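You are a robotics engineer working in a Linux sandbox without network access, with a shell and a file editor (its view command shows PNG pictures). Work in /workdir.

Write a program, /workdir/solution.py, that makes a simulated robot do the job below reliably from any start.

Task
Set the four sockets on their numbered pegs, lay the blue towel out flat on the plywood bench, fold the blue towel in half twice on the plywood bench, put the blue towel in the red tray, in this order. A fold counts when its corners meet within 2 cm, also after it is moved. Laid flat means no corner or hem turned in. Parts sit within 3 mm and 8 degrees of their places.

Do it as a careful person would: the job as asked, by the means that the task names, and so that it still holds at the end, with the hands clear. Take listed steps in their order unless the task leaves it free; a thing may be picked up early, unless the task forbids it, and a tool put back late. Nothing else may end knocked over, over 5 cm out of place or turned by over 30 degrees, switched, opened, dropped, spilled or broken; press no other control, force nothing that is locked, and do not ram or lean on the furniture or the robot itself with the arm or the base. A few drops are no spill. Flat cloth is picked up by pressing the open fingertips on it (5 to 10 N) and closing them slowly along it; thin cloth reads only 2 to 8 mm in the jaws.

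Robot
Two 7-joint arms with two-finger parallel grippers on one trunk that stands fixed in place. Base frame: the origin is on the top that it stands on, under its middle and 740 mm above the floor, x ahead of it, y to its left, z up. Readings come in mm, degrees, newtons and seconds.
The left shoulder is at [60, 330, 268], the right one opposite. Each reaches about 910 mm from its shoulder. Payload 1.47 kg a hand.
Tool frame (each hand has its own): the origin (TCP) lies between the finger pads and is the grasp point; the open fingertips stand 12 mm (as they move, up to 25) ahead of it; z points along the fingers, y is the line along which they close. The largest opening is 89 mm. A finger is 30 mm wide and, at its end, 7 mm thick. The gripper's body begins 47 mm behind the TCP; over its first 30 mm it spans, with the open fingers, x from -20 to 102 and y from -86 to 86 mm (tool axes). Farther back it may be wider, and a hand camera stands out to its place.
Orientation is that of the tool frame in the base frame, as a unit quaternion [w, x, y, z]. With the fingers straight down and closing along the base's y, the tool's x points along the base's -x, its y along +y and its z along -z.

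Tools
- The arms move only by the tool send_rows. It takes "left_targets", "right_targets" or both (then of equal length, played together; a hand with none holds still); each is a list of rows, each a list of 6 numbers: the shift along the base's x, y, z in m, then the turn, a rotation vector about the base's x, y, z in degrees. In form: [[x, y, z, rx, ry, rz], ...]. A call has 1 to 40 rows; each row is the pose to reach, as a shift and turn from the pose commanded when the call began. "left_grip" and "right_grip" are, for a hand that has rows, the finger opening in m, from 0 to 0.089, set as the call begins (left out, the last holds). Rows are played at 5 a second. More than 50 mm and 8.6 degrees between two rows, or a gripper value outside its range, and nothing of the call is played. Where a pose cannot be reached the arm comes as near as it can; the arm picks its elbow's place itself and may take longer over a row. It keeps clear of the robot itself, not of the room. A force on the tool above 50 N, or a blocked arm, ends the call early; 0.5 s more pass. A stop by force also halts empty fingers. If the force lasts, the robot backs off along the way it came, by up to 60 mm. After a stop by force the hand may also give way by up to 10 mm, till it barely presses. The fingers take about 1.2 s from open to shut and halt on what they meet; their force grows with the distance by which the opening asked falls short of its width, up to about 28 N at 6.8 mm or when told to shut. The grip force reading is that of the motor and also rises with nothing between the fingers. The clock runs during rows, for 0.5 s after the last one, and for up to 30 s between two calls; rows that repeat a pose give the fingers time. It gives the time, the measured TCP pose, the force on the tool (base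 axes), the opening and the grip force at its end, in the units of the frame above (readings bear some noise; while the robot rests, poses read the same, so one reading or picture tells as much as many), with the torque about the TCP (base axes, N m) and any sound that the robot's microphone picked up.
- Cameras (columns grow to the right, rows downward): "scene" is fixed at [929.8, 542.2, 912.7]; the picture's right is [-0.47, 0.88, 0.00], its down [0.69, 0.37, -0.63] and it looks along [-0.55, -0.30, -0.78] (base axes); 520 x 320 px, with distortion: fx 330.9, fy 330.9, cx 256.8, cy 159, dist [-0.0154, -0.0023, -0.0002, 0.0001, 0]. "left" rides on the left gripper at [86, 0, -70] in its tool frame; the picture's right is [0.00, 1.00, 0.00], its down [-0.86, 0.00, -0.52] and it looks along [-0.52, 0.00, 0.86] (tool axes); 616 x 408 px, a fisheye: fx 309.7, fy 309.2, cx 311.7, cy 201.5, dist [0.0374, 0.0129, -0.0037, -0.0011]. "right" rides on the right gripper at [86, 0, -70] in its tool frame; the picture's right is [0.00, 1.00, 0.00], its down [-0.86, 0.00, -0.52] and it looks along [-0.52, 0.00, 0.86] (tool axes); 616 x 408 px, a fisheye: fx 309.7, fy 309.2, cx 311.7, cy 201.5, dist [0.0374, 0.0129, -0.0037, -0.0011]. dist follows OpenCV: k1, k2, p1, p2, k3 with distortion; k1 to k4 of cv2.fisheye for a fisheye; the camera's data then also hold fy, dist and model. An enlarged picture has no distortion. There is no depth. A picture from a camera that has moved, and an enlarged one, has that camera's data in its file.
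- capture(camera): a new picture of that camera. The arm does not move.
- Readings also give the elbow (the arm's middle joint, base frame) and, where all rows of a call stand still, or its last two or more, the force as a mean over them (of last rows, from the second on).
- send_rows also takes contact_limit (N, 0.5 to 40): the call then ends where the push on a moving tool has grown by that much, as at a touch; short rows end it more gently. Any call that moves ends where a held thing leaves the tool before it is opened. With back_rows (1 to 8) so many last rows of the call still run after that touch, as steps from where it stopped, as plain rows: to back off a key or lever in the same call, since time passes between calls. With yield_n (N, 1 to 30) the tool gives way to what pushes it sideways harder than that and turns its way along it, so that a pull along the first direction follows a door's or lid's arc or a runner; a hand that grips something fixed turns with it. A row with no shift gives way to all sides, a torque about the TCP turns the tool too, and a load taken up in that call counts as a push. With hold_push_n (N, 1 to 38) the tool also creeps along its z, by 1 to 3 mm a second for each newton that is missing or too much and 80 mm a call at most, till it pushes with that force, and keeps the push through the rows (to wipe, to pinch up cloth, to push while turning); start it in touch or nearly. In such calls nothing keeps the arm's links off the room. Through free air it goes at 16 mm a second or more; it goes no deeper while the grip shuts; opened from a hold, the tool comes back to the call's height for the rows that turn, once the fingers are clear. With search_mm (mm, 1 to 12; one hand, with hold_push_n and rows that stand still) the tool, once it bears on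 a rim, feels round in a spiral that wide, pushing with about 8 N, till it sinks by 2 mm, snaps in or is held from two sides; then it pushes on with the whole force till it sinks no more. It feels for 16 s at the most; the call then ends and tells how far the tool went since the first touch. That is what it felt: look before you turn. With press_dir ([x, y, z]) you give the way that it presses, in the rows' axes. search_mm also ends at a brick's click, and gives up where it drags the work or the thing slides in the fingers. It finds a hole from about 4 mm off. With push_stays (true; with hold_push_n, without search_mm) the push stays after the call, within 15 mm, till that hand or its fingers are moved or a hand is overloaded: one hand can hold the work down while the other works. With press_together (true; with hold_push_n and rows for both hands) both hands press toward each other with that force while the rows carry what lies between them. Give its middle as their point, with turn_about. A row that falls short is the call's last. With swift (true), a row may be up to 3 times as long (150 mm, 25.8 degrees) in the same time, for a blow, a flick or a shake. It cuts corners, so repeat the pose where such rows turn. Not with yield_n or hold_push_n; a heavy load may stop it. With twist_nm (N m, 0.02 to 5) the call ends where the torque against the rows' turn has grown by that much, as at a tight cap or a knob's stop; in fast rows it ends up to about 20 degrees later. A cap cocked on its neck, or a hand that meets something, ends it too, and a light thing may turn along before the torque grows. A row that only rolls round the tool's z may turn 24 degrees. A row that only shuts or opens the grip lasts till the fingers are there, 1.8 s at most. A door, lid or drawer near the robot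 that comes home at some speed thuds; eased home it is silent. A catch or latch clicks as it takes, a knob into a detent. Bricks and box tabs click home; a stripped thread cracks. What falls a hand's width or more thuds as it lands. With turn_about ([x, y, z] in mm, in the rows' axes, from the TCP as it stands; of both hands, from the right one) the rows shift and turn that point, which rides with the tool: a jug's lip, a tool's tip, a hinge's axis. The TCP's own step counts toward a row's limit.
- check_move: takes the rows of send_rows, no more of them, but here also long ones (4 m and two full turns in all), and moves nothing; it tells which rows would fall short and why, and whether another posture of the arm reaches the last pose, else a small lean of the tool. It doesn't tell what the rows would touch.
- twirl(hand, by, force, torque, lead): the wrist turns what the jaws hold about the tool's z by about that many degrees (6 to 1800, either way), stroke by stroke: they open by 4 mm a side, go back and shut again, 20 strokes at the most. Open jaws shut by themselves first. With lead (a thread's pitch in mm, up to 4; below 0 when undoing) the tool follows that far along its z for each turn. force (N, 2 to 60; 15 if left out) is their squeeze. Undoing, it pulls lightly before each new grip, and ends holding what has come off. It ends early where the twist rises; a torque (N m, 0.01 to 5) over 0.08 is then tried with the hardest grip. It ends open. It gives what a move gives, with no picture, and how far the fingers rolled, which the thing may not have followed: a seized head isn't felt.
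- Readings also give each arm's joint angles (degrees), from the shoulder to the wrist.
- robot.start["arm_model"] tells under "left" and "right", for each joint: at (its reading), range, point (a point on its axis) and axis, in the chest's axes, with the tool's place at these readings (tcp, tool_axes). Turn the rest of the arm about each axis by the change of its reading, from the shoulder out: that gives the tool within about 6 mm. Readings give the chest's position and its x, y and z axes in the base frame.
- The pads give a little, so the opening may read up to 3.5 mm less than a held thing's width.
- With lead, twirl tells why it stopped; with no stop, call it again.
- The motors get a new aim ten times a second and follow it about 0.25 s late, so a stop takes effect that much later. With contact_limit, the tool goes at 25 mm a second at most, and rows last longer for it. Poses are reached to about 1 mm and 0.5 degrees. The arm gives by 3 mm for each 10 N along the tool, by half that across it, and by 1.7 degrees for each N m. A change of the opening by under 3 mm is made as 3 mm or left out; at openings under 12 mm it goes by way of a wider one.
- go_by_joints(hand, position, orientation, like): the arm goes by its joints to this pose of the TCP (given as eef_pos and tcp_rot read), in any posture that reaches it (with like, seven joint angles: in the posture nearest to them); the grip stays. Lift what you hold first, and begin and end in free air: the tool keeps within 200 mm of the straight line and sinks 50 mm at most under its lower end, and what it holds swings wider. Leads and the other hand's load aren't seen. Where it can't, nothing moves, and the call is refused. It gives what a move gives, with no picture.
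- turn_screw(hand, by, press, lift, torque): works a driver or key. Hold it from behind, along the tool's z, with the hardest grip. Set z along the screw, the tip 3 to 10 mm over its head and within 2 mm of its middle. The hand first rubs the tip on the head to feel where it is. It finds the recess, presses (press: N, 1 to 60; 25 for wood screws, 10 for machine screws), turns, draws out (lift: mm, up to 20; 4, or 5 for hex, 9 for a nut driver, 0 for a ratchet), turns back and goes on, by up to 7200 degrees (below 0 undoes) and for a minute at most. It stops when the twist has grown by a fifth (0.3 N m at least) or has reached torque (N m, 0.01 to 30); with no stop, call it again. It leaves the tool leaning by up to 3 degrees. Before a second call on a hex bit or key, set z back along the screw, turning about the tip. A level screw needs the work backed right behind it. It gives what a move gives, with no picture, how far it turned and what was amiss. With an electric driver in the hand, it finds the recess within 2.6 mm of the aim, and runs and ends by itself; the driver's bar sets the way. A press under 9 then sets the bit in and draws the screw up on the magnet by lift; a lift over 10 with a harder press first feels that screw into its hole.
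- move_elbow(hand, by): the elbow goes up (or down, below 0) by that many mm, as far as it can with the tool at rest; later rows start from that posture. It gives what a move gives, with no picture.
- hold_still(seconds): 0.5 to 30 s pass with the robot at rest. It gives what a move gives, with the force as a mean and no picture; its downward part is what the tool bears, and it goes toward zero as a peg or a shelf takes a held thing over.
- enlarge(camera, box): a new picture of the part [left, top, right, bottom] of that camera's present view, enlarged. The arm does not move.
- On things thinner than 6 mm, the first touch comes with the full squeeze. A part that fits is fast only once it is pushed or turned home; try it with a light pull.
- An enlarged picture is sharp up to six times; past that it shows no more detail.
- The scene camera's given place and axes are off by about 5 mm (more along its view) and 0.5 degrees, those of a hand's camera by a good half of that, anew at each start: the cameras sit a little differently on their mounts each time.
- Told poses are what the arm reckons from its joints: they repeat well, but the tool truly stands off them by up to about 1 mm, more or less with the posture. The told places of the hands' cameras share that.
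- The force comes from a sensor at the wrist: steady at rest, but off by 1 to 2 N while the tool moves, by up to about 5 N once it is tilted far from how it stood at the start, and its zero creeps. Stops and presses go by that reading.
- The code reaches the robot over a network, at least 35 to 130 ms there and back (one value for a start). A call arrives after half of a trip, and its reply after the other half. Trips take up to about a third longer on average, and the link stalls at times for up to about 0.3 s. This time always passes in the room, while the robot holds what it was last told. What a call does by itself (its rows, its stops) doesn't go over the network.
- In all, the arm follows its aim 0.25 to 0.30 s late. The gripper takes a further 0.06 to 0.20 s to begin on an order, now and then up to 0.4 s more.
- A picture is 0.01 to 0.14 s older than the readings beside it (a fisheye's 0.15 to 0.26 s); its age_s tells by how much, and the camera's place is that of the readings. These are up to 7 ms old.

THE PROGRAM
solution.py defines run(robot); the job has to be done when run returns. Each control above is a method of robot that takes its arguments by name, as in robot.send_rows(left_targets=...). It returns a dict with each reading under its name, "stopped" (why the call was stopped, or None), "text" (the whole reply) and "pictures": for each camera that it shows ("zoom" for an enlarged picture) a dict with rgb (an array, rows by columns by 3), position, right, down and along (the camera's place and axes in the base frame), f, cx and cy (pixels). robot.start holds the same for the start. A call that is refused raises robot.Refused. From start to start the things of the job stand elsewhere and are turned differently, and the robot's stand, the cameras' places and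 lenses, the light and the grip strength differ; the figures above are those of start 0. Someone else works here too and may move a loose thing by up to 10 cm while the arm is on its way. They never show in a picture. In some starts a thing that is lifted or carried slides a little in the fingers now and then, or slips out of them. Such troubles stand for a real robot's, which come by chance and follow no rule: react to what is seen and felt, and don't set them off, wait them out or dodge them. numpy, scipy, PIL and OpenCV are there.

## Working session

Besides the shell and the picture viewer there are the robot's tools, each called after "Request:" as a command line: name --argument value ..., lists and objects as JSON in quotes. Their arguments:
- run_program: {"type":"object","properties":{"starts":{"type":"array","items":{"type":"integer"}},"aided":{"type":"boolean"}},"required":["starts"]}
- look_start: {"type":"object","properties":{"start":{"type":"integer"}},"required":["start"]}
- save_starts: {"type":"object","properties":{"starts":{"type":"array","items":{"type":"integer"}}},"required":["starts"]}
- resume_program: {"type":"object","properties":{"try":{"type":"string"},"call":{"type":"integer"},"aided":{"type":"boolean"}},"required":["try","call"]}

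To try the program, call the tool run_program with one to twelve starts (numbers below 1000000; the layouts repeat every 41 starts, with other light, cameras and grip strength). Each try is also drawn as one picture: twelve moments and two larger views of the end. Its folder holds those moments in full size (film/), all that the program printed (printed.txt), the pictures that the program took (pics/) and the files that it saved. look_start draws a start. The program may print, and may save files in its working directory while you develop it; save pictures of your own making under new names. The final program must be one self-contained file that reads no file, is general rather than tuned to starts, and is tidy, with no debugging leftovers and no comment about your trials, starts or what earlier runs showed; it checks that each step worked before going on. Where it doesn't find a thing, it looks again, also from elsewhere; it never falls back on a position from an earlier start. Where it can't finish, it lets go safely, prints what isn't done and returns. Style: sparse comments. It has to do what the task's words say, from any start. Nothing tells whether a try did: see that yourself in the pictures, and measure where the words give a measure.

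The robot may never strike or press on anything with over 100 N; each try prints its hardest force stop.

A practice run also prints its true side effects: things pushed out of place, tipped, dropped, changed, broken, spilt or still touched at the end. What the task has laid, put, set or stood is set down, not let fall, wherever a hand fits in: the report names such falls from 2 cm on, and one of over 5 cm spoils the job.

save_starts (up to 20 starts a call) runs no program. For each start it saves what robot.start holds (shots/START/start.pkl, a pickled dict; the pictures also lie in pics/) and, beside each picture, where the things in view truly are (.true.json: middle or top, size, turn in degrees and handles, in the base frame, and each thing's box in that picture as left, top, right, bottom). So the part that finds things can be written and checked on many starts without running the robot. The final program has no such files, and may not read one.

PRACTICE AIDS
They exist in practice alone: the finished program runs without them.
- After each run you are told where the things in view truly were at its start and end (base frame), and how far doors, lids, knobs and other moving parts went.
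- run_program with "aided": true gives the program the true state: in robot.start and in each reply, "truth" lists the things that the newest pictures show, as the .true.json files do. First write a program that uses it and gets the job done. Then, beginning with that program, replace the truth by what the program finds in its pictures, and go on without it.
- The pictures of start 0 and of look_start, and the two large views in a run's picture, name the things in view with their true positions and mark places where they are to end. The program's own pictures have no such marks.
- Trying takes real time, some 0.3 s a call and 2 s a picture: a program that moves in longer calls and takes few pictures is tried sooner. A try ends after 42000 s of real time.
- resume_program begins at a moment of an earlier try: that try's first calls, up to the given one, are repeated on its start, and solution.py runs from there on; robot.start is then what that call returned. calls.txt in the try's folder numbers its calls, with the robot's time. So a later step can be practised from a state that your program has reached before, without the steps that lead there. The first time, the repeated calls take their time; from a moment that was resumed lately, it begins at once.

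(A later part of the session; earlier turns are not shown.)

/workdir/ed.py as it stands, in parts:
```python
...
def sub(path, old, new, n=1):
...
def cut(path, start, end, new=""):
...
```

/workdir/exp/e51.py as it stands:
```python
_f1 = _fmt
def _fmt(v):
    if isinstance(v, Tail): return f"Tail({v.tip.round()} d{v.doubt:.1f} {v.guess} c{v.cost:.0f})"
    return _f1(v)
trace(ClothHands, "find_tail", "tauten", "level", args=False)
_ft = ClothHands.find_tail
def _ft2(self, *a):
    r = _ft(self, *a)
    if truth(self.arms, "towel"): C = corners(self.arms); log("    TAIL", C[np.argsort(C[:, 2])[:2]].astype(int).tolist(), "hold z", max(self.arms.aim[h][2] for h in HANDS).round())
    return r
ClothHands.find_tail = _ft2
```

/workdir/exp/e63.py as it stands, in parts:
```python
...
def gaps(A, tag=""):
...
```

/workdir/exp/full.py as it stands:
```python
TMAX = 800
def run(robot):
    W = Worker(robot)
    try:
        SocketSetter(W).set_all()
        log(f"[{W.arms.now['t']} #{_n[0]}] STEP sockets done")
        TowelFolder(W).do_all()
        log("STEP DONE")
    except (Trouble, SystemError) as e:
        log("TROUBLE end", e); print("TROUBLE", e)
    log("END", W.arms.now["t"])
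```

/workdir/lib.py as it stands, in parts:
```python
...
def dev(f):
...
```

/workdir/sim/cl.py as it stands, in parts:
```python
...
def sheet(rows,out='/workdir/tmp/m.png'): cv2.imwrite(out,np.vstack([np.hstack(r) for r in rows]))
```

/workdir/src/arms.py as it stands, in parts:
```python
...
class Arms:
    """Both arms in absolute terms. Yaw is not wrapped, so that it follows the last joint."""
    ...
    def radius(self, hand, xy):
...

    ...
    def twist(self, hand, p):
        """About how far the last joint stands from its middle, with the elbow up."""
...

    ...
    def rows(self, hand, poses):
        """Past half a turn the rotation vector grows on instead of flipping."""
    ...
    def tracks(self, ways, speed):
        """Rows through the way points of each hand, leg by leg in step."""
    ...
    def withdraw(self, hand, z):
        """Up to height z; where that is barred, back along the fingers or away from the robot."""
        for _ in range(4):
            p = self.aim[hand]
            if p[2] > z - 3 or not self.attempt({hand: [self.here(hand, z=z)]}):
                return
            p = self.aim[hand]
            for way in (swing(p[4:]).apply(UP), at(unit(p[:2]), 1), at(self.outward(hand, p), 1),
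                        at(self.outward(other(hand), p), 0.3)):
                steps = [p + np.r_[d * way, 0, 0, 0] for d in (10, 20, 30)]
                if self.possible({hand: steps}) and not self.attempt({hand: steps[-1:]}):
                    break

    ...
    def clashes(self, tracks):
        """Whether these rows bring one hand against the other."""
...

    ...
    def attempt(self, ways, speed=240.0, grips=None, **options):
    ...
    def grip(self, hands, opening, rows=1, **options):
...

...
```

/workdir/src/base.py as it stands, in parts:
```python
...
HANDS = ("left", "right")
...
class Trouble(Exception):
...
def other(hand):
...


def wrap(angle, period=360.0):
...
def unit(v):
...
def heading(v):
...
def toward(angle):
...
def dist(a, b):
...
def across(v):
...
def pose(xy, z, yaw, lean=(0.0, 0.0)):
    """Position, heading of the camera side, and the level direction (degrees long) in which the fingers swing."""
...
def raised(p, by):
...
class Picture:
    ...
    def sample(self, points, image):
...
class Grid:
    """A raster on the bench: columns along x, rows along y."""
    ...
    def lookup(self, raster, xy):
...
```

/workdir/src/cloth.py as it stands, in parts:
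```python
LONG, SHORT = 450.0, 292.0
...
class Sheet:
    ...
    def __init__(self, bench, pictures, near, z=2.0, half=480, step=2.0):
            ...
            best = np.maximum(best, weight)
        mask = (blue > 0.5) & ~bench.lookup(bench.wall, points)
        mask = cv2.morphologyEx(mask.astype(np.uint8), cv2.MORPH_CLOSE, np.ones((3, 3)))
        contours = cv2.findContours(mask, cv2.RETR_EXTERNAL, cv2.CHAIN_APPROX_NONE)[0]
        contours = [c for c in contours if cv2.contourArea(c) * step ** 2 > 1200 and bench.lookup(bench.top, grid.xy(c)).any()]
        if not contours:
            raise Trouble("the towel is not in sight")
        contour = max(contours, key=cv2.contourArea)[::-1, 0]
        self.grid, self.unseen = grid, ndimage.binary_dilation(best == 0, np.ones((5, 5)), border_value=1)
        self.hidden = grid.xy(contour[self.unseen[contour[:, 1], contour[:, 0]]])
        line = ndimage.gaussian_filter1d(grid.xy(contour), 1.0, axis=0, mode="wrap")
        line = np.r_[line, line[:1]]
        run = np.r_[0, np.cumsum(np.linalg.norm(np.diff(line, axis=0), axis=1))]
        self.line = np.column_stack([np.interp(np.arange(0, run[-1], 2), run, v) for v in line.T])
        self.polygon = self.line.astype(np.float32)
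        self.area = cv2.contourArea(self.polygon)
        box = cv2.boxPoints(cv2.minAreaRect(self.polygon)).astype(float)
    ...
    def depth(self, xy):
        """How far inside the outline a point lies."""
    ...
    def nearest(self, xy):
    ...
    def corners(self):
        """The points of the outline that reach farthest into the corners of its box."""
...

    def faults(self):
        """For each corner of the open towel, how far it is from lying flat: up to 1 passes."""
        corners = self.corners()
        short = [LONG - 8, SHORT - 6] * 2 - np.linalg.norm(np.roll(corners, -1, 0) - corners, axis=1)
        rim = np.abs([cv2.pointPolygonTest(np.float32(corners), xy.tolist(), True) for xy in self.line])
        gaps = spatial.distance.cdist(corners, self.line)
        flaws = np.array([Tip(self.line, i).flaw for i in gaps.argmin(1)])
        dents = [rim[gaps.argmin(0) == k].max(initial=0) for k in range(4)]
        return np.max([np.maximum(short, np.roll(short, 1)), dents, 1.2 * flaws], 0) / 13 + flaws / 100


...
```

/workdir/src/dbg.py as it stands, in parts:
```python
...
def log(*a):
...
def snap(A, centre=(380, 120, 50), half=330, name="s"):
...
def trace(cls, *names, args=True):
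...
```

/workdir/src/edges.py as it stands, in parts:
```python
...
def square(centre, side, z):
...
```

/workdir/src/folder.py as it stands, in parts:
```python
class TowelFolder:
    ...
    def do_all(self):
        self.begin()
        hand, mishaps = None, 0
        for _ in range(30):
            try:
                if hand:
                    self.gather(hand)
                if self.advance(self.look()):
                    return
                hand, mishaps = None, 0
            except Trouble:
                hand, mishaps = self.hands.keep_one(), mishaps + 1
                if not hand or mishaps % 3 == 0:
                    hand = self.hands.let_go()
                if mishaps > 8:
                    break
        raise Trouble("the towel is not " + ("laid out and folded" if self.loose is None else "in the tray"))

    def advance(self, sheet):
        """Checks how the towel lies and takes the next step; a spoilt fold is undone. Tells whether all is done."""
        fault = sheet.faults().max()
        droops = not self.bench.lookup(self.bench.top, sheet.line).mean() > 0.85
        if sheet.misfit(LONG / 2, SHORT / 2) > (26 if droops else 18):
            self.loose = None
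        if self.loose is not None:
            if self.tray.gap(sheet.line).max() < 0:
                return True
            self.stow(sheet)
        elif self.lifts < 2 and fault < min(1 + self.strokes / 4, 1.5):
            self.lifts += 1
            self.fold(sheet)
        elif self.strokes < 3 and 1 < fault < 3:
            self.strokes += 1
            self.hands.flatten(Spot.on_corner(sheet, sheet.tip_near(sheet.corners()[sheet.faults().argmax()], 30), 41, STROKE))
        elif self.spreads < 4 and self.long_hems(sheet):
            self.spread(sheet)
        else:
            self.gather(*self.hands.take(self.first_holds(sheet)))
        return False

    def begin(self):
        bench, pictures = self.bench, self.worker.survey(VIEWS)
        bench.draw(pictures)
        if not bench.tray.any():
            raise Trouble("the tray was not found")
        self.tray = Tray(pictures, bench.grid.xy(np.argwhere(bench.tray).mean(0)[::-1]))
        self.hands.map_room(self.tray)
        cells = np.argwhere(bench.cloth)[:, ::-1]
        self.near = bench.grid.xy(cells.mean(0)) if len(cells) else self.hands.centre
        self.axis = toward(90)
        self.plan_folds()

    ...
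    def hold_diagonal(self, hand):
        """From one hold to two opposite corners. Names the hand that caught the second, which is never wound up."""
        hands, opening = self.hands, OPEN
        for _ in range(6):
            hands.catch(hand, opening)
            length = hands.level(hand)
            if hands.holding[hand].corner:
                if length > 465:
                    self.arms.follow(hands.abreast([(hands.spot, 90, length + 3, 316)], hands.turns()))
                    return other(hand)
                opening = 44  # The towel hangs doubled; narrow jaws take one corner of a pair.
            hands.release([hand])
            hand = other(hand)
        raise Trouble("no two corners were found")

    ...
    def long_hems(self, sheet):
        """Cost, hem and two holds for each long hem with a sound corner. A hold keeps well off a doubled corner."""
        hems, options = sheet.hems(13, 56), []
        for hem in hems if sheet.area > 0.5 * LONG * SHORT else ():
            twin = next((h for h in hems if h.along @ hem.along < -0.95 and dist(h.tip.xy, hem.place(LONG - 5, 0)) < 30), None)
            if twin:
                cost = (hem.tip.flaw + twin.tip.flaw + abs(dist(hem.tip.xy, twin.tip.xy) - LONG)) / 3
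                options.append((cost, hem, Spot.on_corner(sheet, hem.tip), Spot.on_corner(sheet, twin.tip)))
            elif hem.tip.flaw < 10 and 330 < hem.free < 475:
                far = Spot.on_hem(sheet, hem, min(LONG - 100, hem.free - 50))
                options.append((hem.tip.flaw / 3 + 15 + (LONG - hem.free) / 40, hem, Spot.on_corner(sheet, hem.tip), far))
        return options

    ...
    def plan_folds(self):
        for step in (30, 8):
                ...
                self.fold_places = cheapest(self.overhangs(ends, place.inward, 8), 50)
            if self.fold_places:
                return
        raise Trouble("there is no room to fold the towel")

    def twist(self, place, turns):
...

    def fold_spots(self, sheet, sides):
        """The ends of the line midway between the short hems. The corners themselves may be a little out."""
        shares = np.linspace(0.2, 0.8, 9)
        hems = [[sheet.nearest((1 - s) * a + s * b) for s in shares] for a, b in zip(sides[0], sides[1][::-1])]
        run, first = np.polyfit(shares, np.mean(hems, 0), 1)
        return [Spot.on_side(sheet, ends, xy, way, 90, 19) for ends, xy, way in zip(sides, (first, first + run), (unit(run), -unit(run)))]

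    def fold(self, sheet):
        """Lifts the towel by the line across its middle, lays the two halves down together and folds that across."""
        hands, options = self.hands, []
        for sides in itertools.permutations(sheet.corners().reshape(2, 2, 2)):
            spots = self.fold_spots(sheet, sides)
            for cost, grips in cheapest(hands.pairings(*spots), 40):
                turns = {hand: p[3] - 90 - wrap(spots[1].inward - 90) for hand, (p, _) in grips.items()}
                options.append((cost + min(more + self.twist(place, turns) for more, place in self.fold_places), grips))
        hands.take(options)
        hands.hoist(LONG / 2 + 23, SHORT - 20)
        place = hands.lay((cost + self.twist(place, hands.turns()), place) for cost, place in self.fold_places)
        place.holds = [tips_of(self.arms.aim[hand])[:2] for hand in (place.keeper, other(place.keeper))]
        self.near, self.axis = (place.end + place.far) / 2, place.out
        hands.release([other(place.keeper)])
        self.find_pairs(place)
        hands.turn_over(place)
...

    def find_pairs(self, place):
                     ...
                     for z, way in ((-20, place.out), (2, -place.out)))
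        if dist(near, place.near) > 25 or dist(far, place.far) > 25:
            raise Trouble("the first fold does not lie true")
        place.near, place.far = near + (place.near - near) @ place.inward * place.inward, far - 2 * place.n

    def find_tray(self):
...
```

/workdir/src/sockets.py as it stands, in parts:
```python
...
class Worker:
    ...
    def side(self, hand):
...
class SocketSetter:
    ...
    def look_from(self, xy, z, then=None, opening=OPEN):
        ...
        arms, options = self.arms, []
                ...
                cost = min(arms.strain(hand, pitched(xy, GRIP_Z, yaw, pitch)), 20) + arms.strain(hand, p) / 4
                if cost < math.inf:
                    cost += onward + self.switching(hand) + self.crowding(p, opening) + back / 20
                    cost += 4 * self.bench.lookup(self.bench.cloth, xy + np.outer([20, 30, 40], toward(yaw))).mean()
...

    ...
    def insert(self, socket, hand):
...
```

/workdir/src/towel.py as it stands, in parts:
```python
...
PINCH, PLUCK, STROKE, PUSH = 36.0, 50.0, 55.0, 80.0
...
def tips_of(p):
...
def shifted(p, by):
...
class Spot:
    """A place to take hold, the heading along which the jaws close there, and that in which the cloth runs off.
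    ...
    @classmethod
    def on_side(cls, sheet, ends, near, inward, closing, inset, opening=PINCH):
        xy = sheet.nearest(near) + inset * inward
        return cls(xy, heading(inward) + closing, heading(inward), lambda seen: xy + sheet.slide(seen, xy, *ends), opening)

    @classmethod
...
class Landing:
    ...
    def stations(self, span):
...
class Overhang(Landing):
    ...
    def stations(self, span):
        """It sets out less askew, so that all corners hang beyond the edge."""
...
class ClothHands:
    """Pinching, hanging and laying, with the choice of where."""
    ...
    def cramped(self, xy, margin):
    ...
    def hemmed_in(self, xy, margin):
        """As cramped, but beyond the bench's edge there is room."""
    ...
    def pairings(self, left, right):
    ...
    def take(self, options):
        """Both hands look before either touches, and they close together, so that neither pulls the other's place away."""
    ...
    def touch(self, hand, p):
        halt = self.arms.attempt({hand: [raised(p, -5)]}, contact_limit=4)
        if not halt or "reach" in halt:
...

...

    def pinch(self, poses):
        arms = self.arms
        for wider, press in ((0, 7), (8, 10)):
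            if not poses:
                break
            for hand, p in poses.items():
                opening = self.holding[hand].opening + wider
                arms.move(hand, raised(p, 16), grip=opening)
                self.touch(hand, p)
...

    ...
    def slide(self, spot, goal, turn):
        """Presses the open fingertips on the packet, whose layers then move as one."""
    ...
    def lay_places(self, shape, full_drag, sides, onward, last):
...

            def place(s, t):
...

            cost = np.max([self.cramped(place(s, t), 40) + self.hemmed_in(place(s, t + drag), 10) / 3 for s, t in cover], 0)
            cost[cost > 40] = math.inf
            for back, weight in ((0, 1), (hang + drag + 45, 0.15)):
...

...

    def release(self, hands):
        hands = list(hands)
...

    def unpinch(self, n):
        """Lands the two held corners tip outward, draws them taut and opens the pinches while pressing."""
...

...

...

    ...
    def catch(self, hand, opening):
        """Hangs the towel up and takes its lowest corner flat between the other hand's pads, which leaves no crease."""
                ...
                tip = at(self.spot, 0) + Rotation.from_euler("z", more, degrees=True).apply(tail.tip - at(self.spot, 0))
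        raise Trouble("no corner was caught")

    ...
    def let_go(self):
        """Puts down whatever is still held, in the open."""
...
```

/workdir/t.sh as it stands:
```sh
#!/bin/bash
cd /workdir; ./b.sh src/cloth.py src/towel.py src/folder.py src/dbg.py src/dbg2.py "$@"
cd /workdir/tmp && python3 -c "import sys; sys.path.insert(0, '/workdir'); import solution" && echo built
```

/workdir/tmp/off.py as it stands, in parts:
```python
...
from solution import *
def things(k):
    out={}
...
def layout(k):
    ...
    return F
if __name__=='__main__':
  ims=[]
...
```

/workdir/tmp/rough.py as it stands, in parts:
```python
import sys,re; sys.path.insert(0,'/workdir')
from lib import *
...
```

```bash
cd /workdir; cat ed.py; sed -n 1,25p src/base.py; cat > /tmp/p1.py <<'E'
import sys; sys.path.insert(0,'/workdir')
from ed import *
sub(C,"        self.grid, self.unseen = grid, ndimage","        self.picture, self.grid, self.unseen = pictures[-1], grid, ndimage")
sub(C,'''    def faults(self):''','''    def streak(self, xy):
        """How dark the darkest streak round this place is; ridges and stray hems show so."""
        points = np.array([p for p in Grid(xy, 100, 3).points(4).reshape(-1, 3) if dist(p[:2], xy) < 100 and self.depth(p) > 10])
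        light = np.log1p(self.picture.sample(points[None], cv2.GaussianBlur(self.picture.light.sum(2), (0, 0), 2)))[0]
        return np.percentile(points @ np.linalg.lstsq(points, light, rcond=None)[0] - light, 97)

    def faults(self):''')
sub(F,'''                if not hand or mishaps % 3 == 0:
                    hand = self.hands.let_go()
                if mishaps > 8:
                    break
''','''                if not hand or not self.hands.holding[hand].corner or mishaps % 3 == 0:
                    hand = self.hands.let_go()
                if mishaps > 8 or self.lifts and not self.fold_places:
                    break
        self.hands.let_go()
''')
sub(F,'''        droops = not self.bench.lookup(self.bench.top, sheet.line).mean() > 0.85
        if sheet.misfit(LONG / 2, SHORT / 2) > (26 if droops else 18):
            self.loose = None
''','''        if self.loose is not None and not self.well_folded(sheet):
            self.loose = None
''')
sub(F,'''    def begin(self):''','''    def well_folded(self, sheet):
        misfit = sheet.misfit(LONG / 2, SHORT / 2)
        if self.bench.lookup(self.bench.top, sheet.line).mean() < 0.85:
            return misfit < 26  # It droops over the bench's edge.
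        return misfit < 11 and sheet.streak(max(sheet.corners(), key=self.loose.dot)) < 0.057

    def begin(self):''')
sub(F,'''            elif hem.tip.flaw < 10 and 330 < hem.free < 475:''','''            elif hem.tip.flaw < 10 and 330 < hem.free < 475 and not self.spreads:''')
sub(F,"hem.tip.flaw / 3 + 15 + (LONG","hem.tip.flaw / 3 + 60 + (LONG")
sub(F,'''            if self.fold_places:
                return
        raise Trouble("there is no room to fold the towel")
''','''            if self.fold_places:
                return
''')
sub(F,'''                if cost < math.inf:
                    yield cost + min(''','''                middle, angle, span, z = place.stations(SHORT - 38)[0]
                if cost < math.inf and max(arms.radius(h, middle + self.worker.side(h) * span / 2 * toward(angle)) for h in HANDS) < 880:
                    yield cost + min(''')
cut(F,"    def fold_spots(","        hands.take(options)",'''    def fold_spots(self, sheet, sides):
        """The ends of the line midway between the short hems. In a sheared towel it is turned part way to square."""
        shares = np.linspace(0.2, 0.8, 9)
        hems = [[sheet.nearest((1 - s) * a + s * b) for s in shares] for a, b in zip(sides[0], sides[1][::-1])]
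        run, middle = np.polyfit(shares - 0.5, np.mean(hems, 0), 1)
        along = unit(np.mean(hems[0], 0) - np.mean(hems[1], 0))
        run -= 0.45 * (run @ along) * along
        return [Spot.on_side(sheet, ends, middle - sense * run / 2, sense * unit(run)) for ends, sense in zip(sides, (1, -1))]

    def fold(self, sheet):
        """Lifts the towel by the line across its middle, lays the two halves down together and folds that across."""
        @functools.cache
        def onward(*turns):
            return min((cost + self.twist(place, dict(zip(HANDS, turns))) for cost, place in self.fold_places), default=math.inf)

        hands, options = self.hands, []
        for sides in itertools.permutations(sheet.corners().reshape(2, 2, 2)):
            left, right = self.fold_spots(sheet, sides)
            options += [(cost + onward(*(round(p[3] - 90 - wrap(right.inward - 90)) for p, _ in grips.values())), grips)
                        for cost, grips in hands.pairings(left, right)]
''')
sub(F,"        hands.release([other(place.keeper)])\n","        hands.release([other(place.keeper)], -40 * place.out)\n")
sub(F,'''        if dist(near, place.near) > 25 or dist(far, place.far) > 25:
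            raise Trouble("the first fold does not lie true")
        place.near, place.far = near + (place.near - near) @ place.inward * place.inward, far - 2 * place.n
''','''        near = near + np.clip((place.near - near) @ place.inward, -35, 35) * place.inward
        if dist(near, place.near) > 25 or dist(far, place.far) > 25:
            raise Trouble("the first fold does not lie true")
        place.near, place.far = near, far - 2 * place.n
''')
sub(F,'''        for _ in range(6):
            hands.catch(hand, opening)''','''        for _ in range(4):
            hands.catch(hand, opening)''')
sub(F,'''        raise Trouble("no two corners were found")''','''        hands.let_go()
        raise Trouble("no two corners were found")''')
sub(T,'''        raise Trouble("no corner was caught")''','''        self.let_go()
        raise Trouble("no corner was caught")''')
sub(T,'''    def on_side(cls, sheet, ends, near, inward, closing, inset, opening=PINCH):
        xy = sheet.nearest(near) + inset * inward
        return cls(xy, heading(inward) + closing, heading(inward), lambda seen: xy + sheet.slide(seen, xy, *ends), opening)
''','''    def on_side(cls, sheet, ends, near, inward):
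        xy = sheet.nearest(near) + 19 * inward
        return cls(xy, heading(inward) + 90, heading(inward), lambda seen: xy + sheet.slide(seen, xy, *ends))
''')
sub(T,'''    def pinch(self, poses):
        arms = self.arms
        for wider, press in ((0, 7), (8, 10)):
            if not poses:
                break
            for hand, p in poses.items():
                opening = self.holding[hand].opening + wider
''','''    def pinch(self, poses):
        """Where layers may lie on each other, a light press takes only the top one."""
        arms, layered = self.arms, any(self.holding[hand].opening == PLUCK for hand in poses)
        for opening, press in zip((PINCH, PINCH + 8), (3, 7) if layered else (7, 10)):
            if not poses:
                break
            for hand, p in poses.items():
''')
cut(T,"    def release(","    def unpinch(",'''    def release(self, hands, aside=(0, 0)):
        hands = list(hands)
        for hand in hands:
            del self.holding[hand]
        self.arms.grip(hands, 30)
        self.arms.attempt({hand: [raised(shifted(self.arms.aim[hand], aside), z) for z in (3, 100)] for hand in hands})

''')
sub(T,'''cost = np.max([self.cramped(place(s, t), 40) + self.hemmed_in(place(s, t + drag), 10) / 3 for s, t in cover], 0)
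            cost[cost > 40] = math.inf''','''cost = np.max([self.cramped(place(s, t), 40) + 3 * self.hemmed_in(place(s, t), 25)
                           + self.hemmed_in(place(s, t + drag), 10) / 3 for s, t in cover], 0)
            cost[cost > 70] = math.inf''')
E
python3 /tmp/p1.py; cat src/bench.py; grep -n "class Worker" -A75 src/sockets.py
```

```text
T, F, C = "src/towel.py", "src/folder.py", "src/cloth.py"
def sub(path, old, new, n=1):
    s = open(path).read()
    assert s.count(old) >= 1, (path, old[:60])
    open(path, "w").write(s.replace(old, new, n))
def cut(path, start, end, new=""):
    s = open(path).read(); i = s.index(start); j = s.index(end, i + 1) if end else len(s)
    open(path, "w").write(s[:i] + new + s[j:])
import contextlib
import copy
import itertools
import math

import cv2
import numpy as np
from scipy import ndimage, optimize, spatial
from scipy.spatial.transform import Rotation

HANDS = ("left", "right")
OPEN = 89.0
UPPER_ARM, FOREARM = 298.0, 351.0
UP = np.array([0.0, 0.0, 1.0])


class Trouble(Exception):
    pass


def other(hand):
    return "right" if hand == "left" else "left"


def wrap(angle, period=360.0):
WALL_TOP, RIM_TOP = 100.0, 30.0


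class Bench:
    """What is known to stand on the bench, as seen from above."""

    def __init__(self):
        self.grid = Grid((350, 0), (750, 1000), 5)
        self.lookup = self.grid.lookup
        self.rail, self.sockets = None, {}

    def votes(self, pictures, kind, z):
        """In how many pictures each cell at height z is of that kind."""
        points, total = self.grid.points(z), 0
        for picture in pictures:
            steep = np.linalg.norm(points[..., :2] - picture.pos[:2], axis=2) < 1.9 * (picture.pos[2] - z)
            total = total + steep * picture.sample(points, kind(picture).astype(np.float32))
        return total

    def draw(self, pictures):
        wood = self.votes(pictures, woody, 0) > 0.6
        self.wood = ndimage.binary_opening(wood, np.ones((3, 3)))
        labels = ndimage.label(self.wood)[0]
        self.wood = (np.bincount(labels.ravel()) > 400)[labels] & self.wood
        box = cv2.boxPoints(cv2.minAreaRect(cv2.findNonZero(self.wood.astype(np.uint8))))
        self.top = cv2.fillConvexPoly(np.zeros(wood.shape, np.uint8), box.round().astype(np.int32), 1) > 0
        self.corners = self.grid.xy(box)
        self.wall = self.backboard(pictures)
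        self.cloth = self.largest((self.votes(pictures, clothy, 10) > 0.6) & ~wood)
        self.tray = self.largest((self.votes(pictures, lambda p: dyed(p, 0), 15) > 0.6) & ~wood)
        self.relief = ndimage.grey_dilation(np.maximum(WALL_TOP * self.wall, RIM_TOP * self.tray), 3)

    def backboard(self, pictures):
        """All that lies beyond the side on which blue paint stands."""
        def blue(side):
            line = np.linspace(at(side[0], 50), at(side[1], 50), 60)[None]
            seen = np.concatenate([p.sample(line, p.tint)[p.shows(line)] @ [-1, 1] > 0.7 for p in pictures])
            return (seen.sum() + 1) / (len(seen) + 2)

        a, b = max(zip(self.corners, np.roll(self.corners, -1, 0)), key=blue)
        return (self.grid.points()[..., :2] - a) @ unit(a + b - 2 * self.corners.mean(0)) > -10

    def largest(self, mask):
        """The largest broad patch that lies within the plywood's outline."""
        labels = ndimage.label(ndimage.binary_opening(mask & self.top, np.ones((5, 5))))[0]
        return ndimage.binary_fill_holes(labels == 1 + np.argmax(np.bincount(labels.ravel(), minlength=2)[1:]))

    def height(self, xy, without=None, margin=2.0, cloth=55.0):
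        top = np.maximum(self.lookup(self.relief, xy), RAIL_TOP * (self.rail.gap(xy) < margin))
        top = np.maximum(top, cloth * self.lookup(self.cloth, xy))
        discs = [(self.rail.peg(k), 7, PEG_TOP) for k in range(4)] + [(np.zeros(2), 50, 125)]
        for k, socket in self.sockets.items():
            if k != without:
                z = socket.middle[2] + (LENGTH / 2 if abs(socket.axis[2]) > 0.85 else socket.radius)
                discs += [(socket.middle[:2] + d * socket.axis[:2], socket.radius + 0.5, z) for d in (-14, 0, 14)]
        centres, radii, heights = (np.array(v) for v in zip(*discs))
        inside = ((xy[..., None, :] - centres) ** 2).sum(-1) < (radii + margin) ** 2
        return np.maximum(top, (inside * heights).max(-1))

    def candidates(self, pictures, k):
        """Where the k-th socket may be, likeliest first."""
        spots = []
        ring = 38 * np.array([toward(a) for a in range(0, 360, 20)])
        for picture in pictures:
            for xy, area, _ in marks(picture, k, 10):
                if (dist(xy, self.rail.tag(k)) > 16 and self.lookup(self.wood, xy + ring).mean() > 0.25
                        and not self.lookup(self.tray | self.wall, xy)):
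                    weight = min(area, 150) * (0.1 if self.lookup(self.cloth, xy) else 1)
                    spots.append((xy - 0.6 * RADII[k] * unit(picture.pos[:2] - xy), weight))
        found = []
        while spots:
            support = [sum(w for b, w in spots if dist(a, b) < 20) for a, _ in spots]
            middle = spots[int(np.argmax(support))][0]
            near = [spot for spot in spots if dist(spot[0], middle) < 20]
            found.append(np.average([xy for xy, _ in near], 0, [w for _, w in near]))
            spots = [spot for spot in spots if dist(spot[0], middle) > 35]
        return found

    def clearing(self, k, near):
        """Open places on the bench, roomy and close ones first."""
        cells = self.grid.points()[::6, ::6, :2].reshape(-1, 2)
        filled = ndimage.binary_closing(self.wood, np.ones((11, 11)))
        room = self.lookup(ndimage.distance_transform_edt(filled) * self.grid.step, cells)
        room = np.minimum(room, self.rail.gap(cells))
        for j, socket in self.sockets.items():
            if j != k:
                room = np.minimum(room, np.linalg.norm(cells - socket.middle[:2], axis=1) - 20)
        worth = 5 * np.minimum(room, 80) - np.linalg.norm(cells - near, axis=1) - 5 * np.maximum(130 - cells[:, 0], 0)
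        places = []
        for i in np.argsort(-worth):
            if room[i] > 45 and len(places) < 6 and all(dist(cells[i], p) > 70 for p in places):
                places.append(cells[i])
        return places
14:class Worker:
15-    def __init__(self, robot):
16-        self.arms = Arms(robot)
17-        self.eyes = Eyes(self.arms)
18-        self.bench = Bench()
19-
20-    def side(self, hand):
21-        return 1 if hand == "left" else -1
22-
23-    def park(self, hand):
24-        """Out of the way, in a plain posture."""
25-        arms, side = self.arms, self.side(hand)
26-        rest = pose((200, 620 * side), 300, 60 * side)
27-        if dist(arms.aim[hand], rest) > 5 and not arms.astray(hand):
28-            arms.withdraw(hand, 110)
29-            arms.attempt({hand: arms.way(hand, rest, TRAVEL)})
30-        if dist(arms.aim[hand], rest) > 5 or arms.astray(hand):
31-            arms.unwind(hand, rest, [-64, -32, 0, 134, 0, 78, 0])
32-        if dist(arms.aim[hand], rest) > 5:
33-            arms.unwind(hand, pose(arms.shoulder[hand][:2] + [330, 0], 320, 0), [0, -10, 0, 120, 0, 60, 0])
34-            arms.attempt({hand: arms.way(hand, rest, TRAVEL)})
35-
36-    def survey(self, views):
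37-        arms, shots = self.arms, {h: [] for h in HANDS}
38-        for x, y, z, yaw in views:
39-            ways = {}
40-            for hand in HANDS:
41-                xy = (x, y * self.side(hand))
42-                goal = pose(xy, z, yaw * self.side(hand), 12 * arms.outward(hand, xy))
43-                ways[hand] = [arms.here(hand, z=max(arms.aim[hand][2], 230)), goal]
44-            arms.attempt(ways, grips={h: OPEN for h in HANDS})
45-            for hand in HANDS:
46-                shots[hand].append(self.eyes.take(hand))
47-        for hand in HANDS:
48-            if hand not in self.eyes.error:
49-                self.eyes.learn(hand, shots[hand])
50-        return [self.eyes.develop(hand, shot) for hand in HANDS for shot in shots[hand]]
51-
52-
53-class SocketSetter:
54-    def __init__(self, worker):
55-        self.worker, self.arms, self.eyes, self.bench = worker, worker.arms, worker.eyes, worker.bench
56-        self.seated = set()
57-        self.busy = None
58-        self.spoilt, self.blind, self.missing = [], [], []
59-
60-    def set_all(self):
61-        bench = self.bench
62-        pictures = self.worker.survey(VIEWS)
63-        bench.rail = Rail.spot(pictures)
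64-        if bench.rail is None:
65-            pictures += self.worker.survey(MORE_VIEWS)
66-            bench.rail = Rail.spot(pictures)
67-        if bench.rail is None:
68-            raise Trouble("the pegs were not found")
69-        bench.draw(pictures)
70-        self.pictures = pictures
71-        for k in range(4):
72-            for xy in bench.candidates(pictures, k)[:1]:
73-                bench.sockets[k] = Socket(k, at(xy, 0))
74-        self.measure_rail()
75-        order = sorted(range(4), key=lambda k: -dist(bench.sockets[k].foot[:2], bench.rail.middle) if k in bench.sockets else 0)
76-        for k in 12 * order:
77-            if k not in self.seated and self.missing.count(k) < 2:
78-                try:
79-                    self.step(k)
80-                except Trouble:
81-                    if self.busy:
82-                        self.worker.park(self.busy)
83-                    self.busy = None
84-        if len(self.seated) < 4:
85-            raise Trouble("not on its peg: socket " + ", ".join(str(SIZES[k]) for k in range(4) if k not in self.seated))
86-
87-    def step(self, k):
88-        """Finds the socket and brings it one move nearer to its peg."""
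89-        socket = self.locate(k)
```

```bash
cd /workdir; sed -i 's/^import itertools/import functools\nimport itertools/' src/base.py; cat > exp/e78.py <<'E'
_rel = ClothHands.release
def _rel2(self, hands, *a):
    if a:
        A = self.arms; snap(A, tips_of(A.aim[hands[0]]), 150); gaps(A, "   prerelease")
    return _rel(self, hands, *a)
ClothHands.release = _rel2
_so = ClothHands.slip_out
def _so2(self, hand):
    A = self.arms; snap(A, tips_of(A.aim[hand]), 220); gaps(A, "   preslip"); return _so(self, hand)
ClothHands.slip_out = _so2
trace(Sheet, "streak"); trace(TowelFolder, "well_folded", args=False)
_fs = TowelFolder.fold_spots
def _fs2(self, sheet, sides):
    r = _fs(self, sheet, sides); log("   SPOTS", r[0].xy, r[1].xy); return r
TowelFolder.fold_spots = _fs2
E
cat > tmp/mock.py <<'E'
import sys; sys.path.insert(0,'/workdir')
from lib import *
d,k,n0=sys.argv[1],int(sys.argv[2]),int(sys.argv[3])
src=open('/workdir/tmp/off.py').read(); exec(src[src.index('def things'):src.index('if __name__')])
F=layout(k); A=F.arms; W=F.worker
A.aim={h:pose((200,620*W.side(h)),300,60*W.side(h)) for h in HANDS}
def send(self,tracks,grips=None,**o):
    for h,t in tracks.items(): self.rows(h,t); self.aim[h]=np.array(t[-1],float)
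    return 'touch' if o.get('contact_limit')==4 else None
Arms.send=send; Arms.possible=lambda s,w: not s.clashes(s.tracks(w,240)); Arms.wait=lambda s,t:None; Arms.width=lambda s,h:4.5
Arms.joints=lambda s,h:np.zeros(7); Arms.force=lambda s,h:np.zeros(3); Arms.pos=lambda s,h:s.aim[h][:3]
files=iter(sorted(glob.glob(f'/workdir/runs/{d}/*.pkl'))[n0-1:])
class E:
    def look(self,h): f=next(files); print('pic',f[-14:],round(time.process_time())); return dev(f)
F.eyes=F.hands.eyes=E(); F.near=np.array([380,100.]); F.axis=toward(90); F.plan_folds(); del F.find_edge
print(len(F.fold_places),[(round(c,1),p.keeper,p.skew,p.near.round()) for c,p in F.fold_places[:2]])
for i in range(4):
    r=F.advance(F.look()); print('adv',r,F.loose,{h:p.round() for h,p in A.aim.items()})
    if r: break
E
python3 tmp/mock.py 119_start20 20 37; python3 tmp/mock.py 119_start1 1 43 2>&1 | tail -12 | cut -c1-200
```

```text
50 [(np.float64(6.5), 'left', 20, array([600., -29.])), (np.float64(6.5), 'left', 20, array([594., -35.]))]
pic /037_right.pkl 10
pic 0/038_left.pkl 11
pic /039_right.pkl 11
pic /040_right.pkl 12
adv False [-0.18 -0.98] {'left': array([ 211.,   -2.,  136., -155.,    0.,   -0.]), 'right': array([ 328., -237.,  150.,   15.,  -25.,   53.])}
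pic /041_right.pkl 12
pic 0/042_left.pkl 13
pic 0/043_left.pkl 14
pic 0/044_left.pkl 14
adv False [-0.96 -0.28] {'left': array([511., 480., 150., -37.,  23.,  30.]), 'right': array([ 200., -620.,  300.,  -60.,    0.,    0.])}
pic 0/045_left.pkl 15
adv True [-0.96 -0.28] {'left': array([643., 473., 270.,  75.,   4.,  15.]), 'right': array([ 200., -620.,  300.,  -60.,    0.,    0.])}
pic /062_right.pkl 13
pic 1/063_left.pkl 14
pic 1/064_left.pkl 15
adv False None {'left': array([427., 465., 115., 119.,   0.,   0.]), 'right': array([584.,  34., 115., -53.,   0.,   0.])}
pic 1/065_left.pkl 16
pic 1/066_left.pkl 17
pic /067_right.pkl 17
adv False None {'left': array([467., 320., 131., -55.,   0.,   0.]), 'right': array([133.,  40., 131.,  81.,   0.,   0.])}
pic 1/068_left.pkl 18
pic 1/069_left.pkl 19
pic /070_right.pkl 19
adv False None {'left': array([628., 178., 115., -86.,   0.,   0.]), 'right': array([ 333., -173.,  115.,    0.,    0.,    0.])}
```

```bash
cd /workdir; sed -i 's/TMAX = 800/TMAX = 880/' exp/full.py; ./t.sh exp/e30.py exp/e51.py exp/e63.py exp/e78.py exp/full.py; cd tmp; python3 - <<'E'
from off import *
for k in (2,13,30,29):
    F=layout(k); F.plan_folds(); print(k,len(F.fold_places),[(round(c,1),p.keeper,p.skew) for c,p in F.fold_places[:2]])
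E
```

```text
built
2 0 []
13 50 [(np.float64(10.6), 'left', 25), (np.float64(10.7), 'left', 25)]
30 50 [(np.float64(10.6), 'left', 25), (np.float64(10.7), 'left', 25)]
29 50 [(np.float64(6.5), 'left', 20), (np.float64(6.5), 'left', 20)]
```

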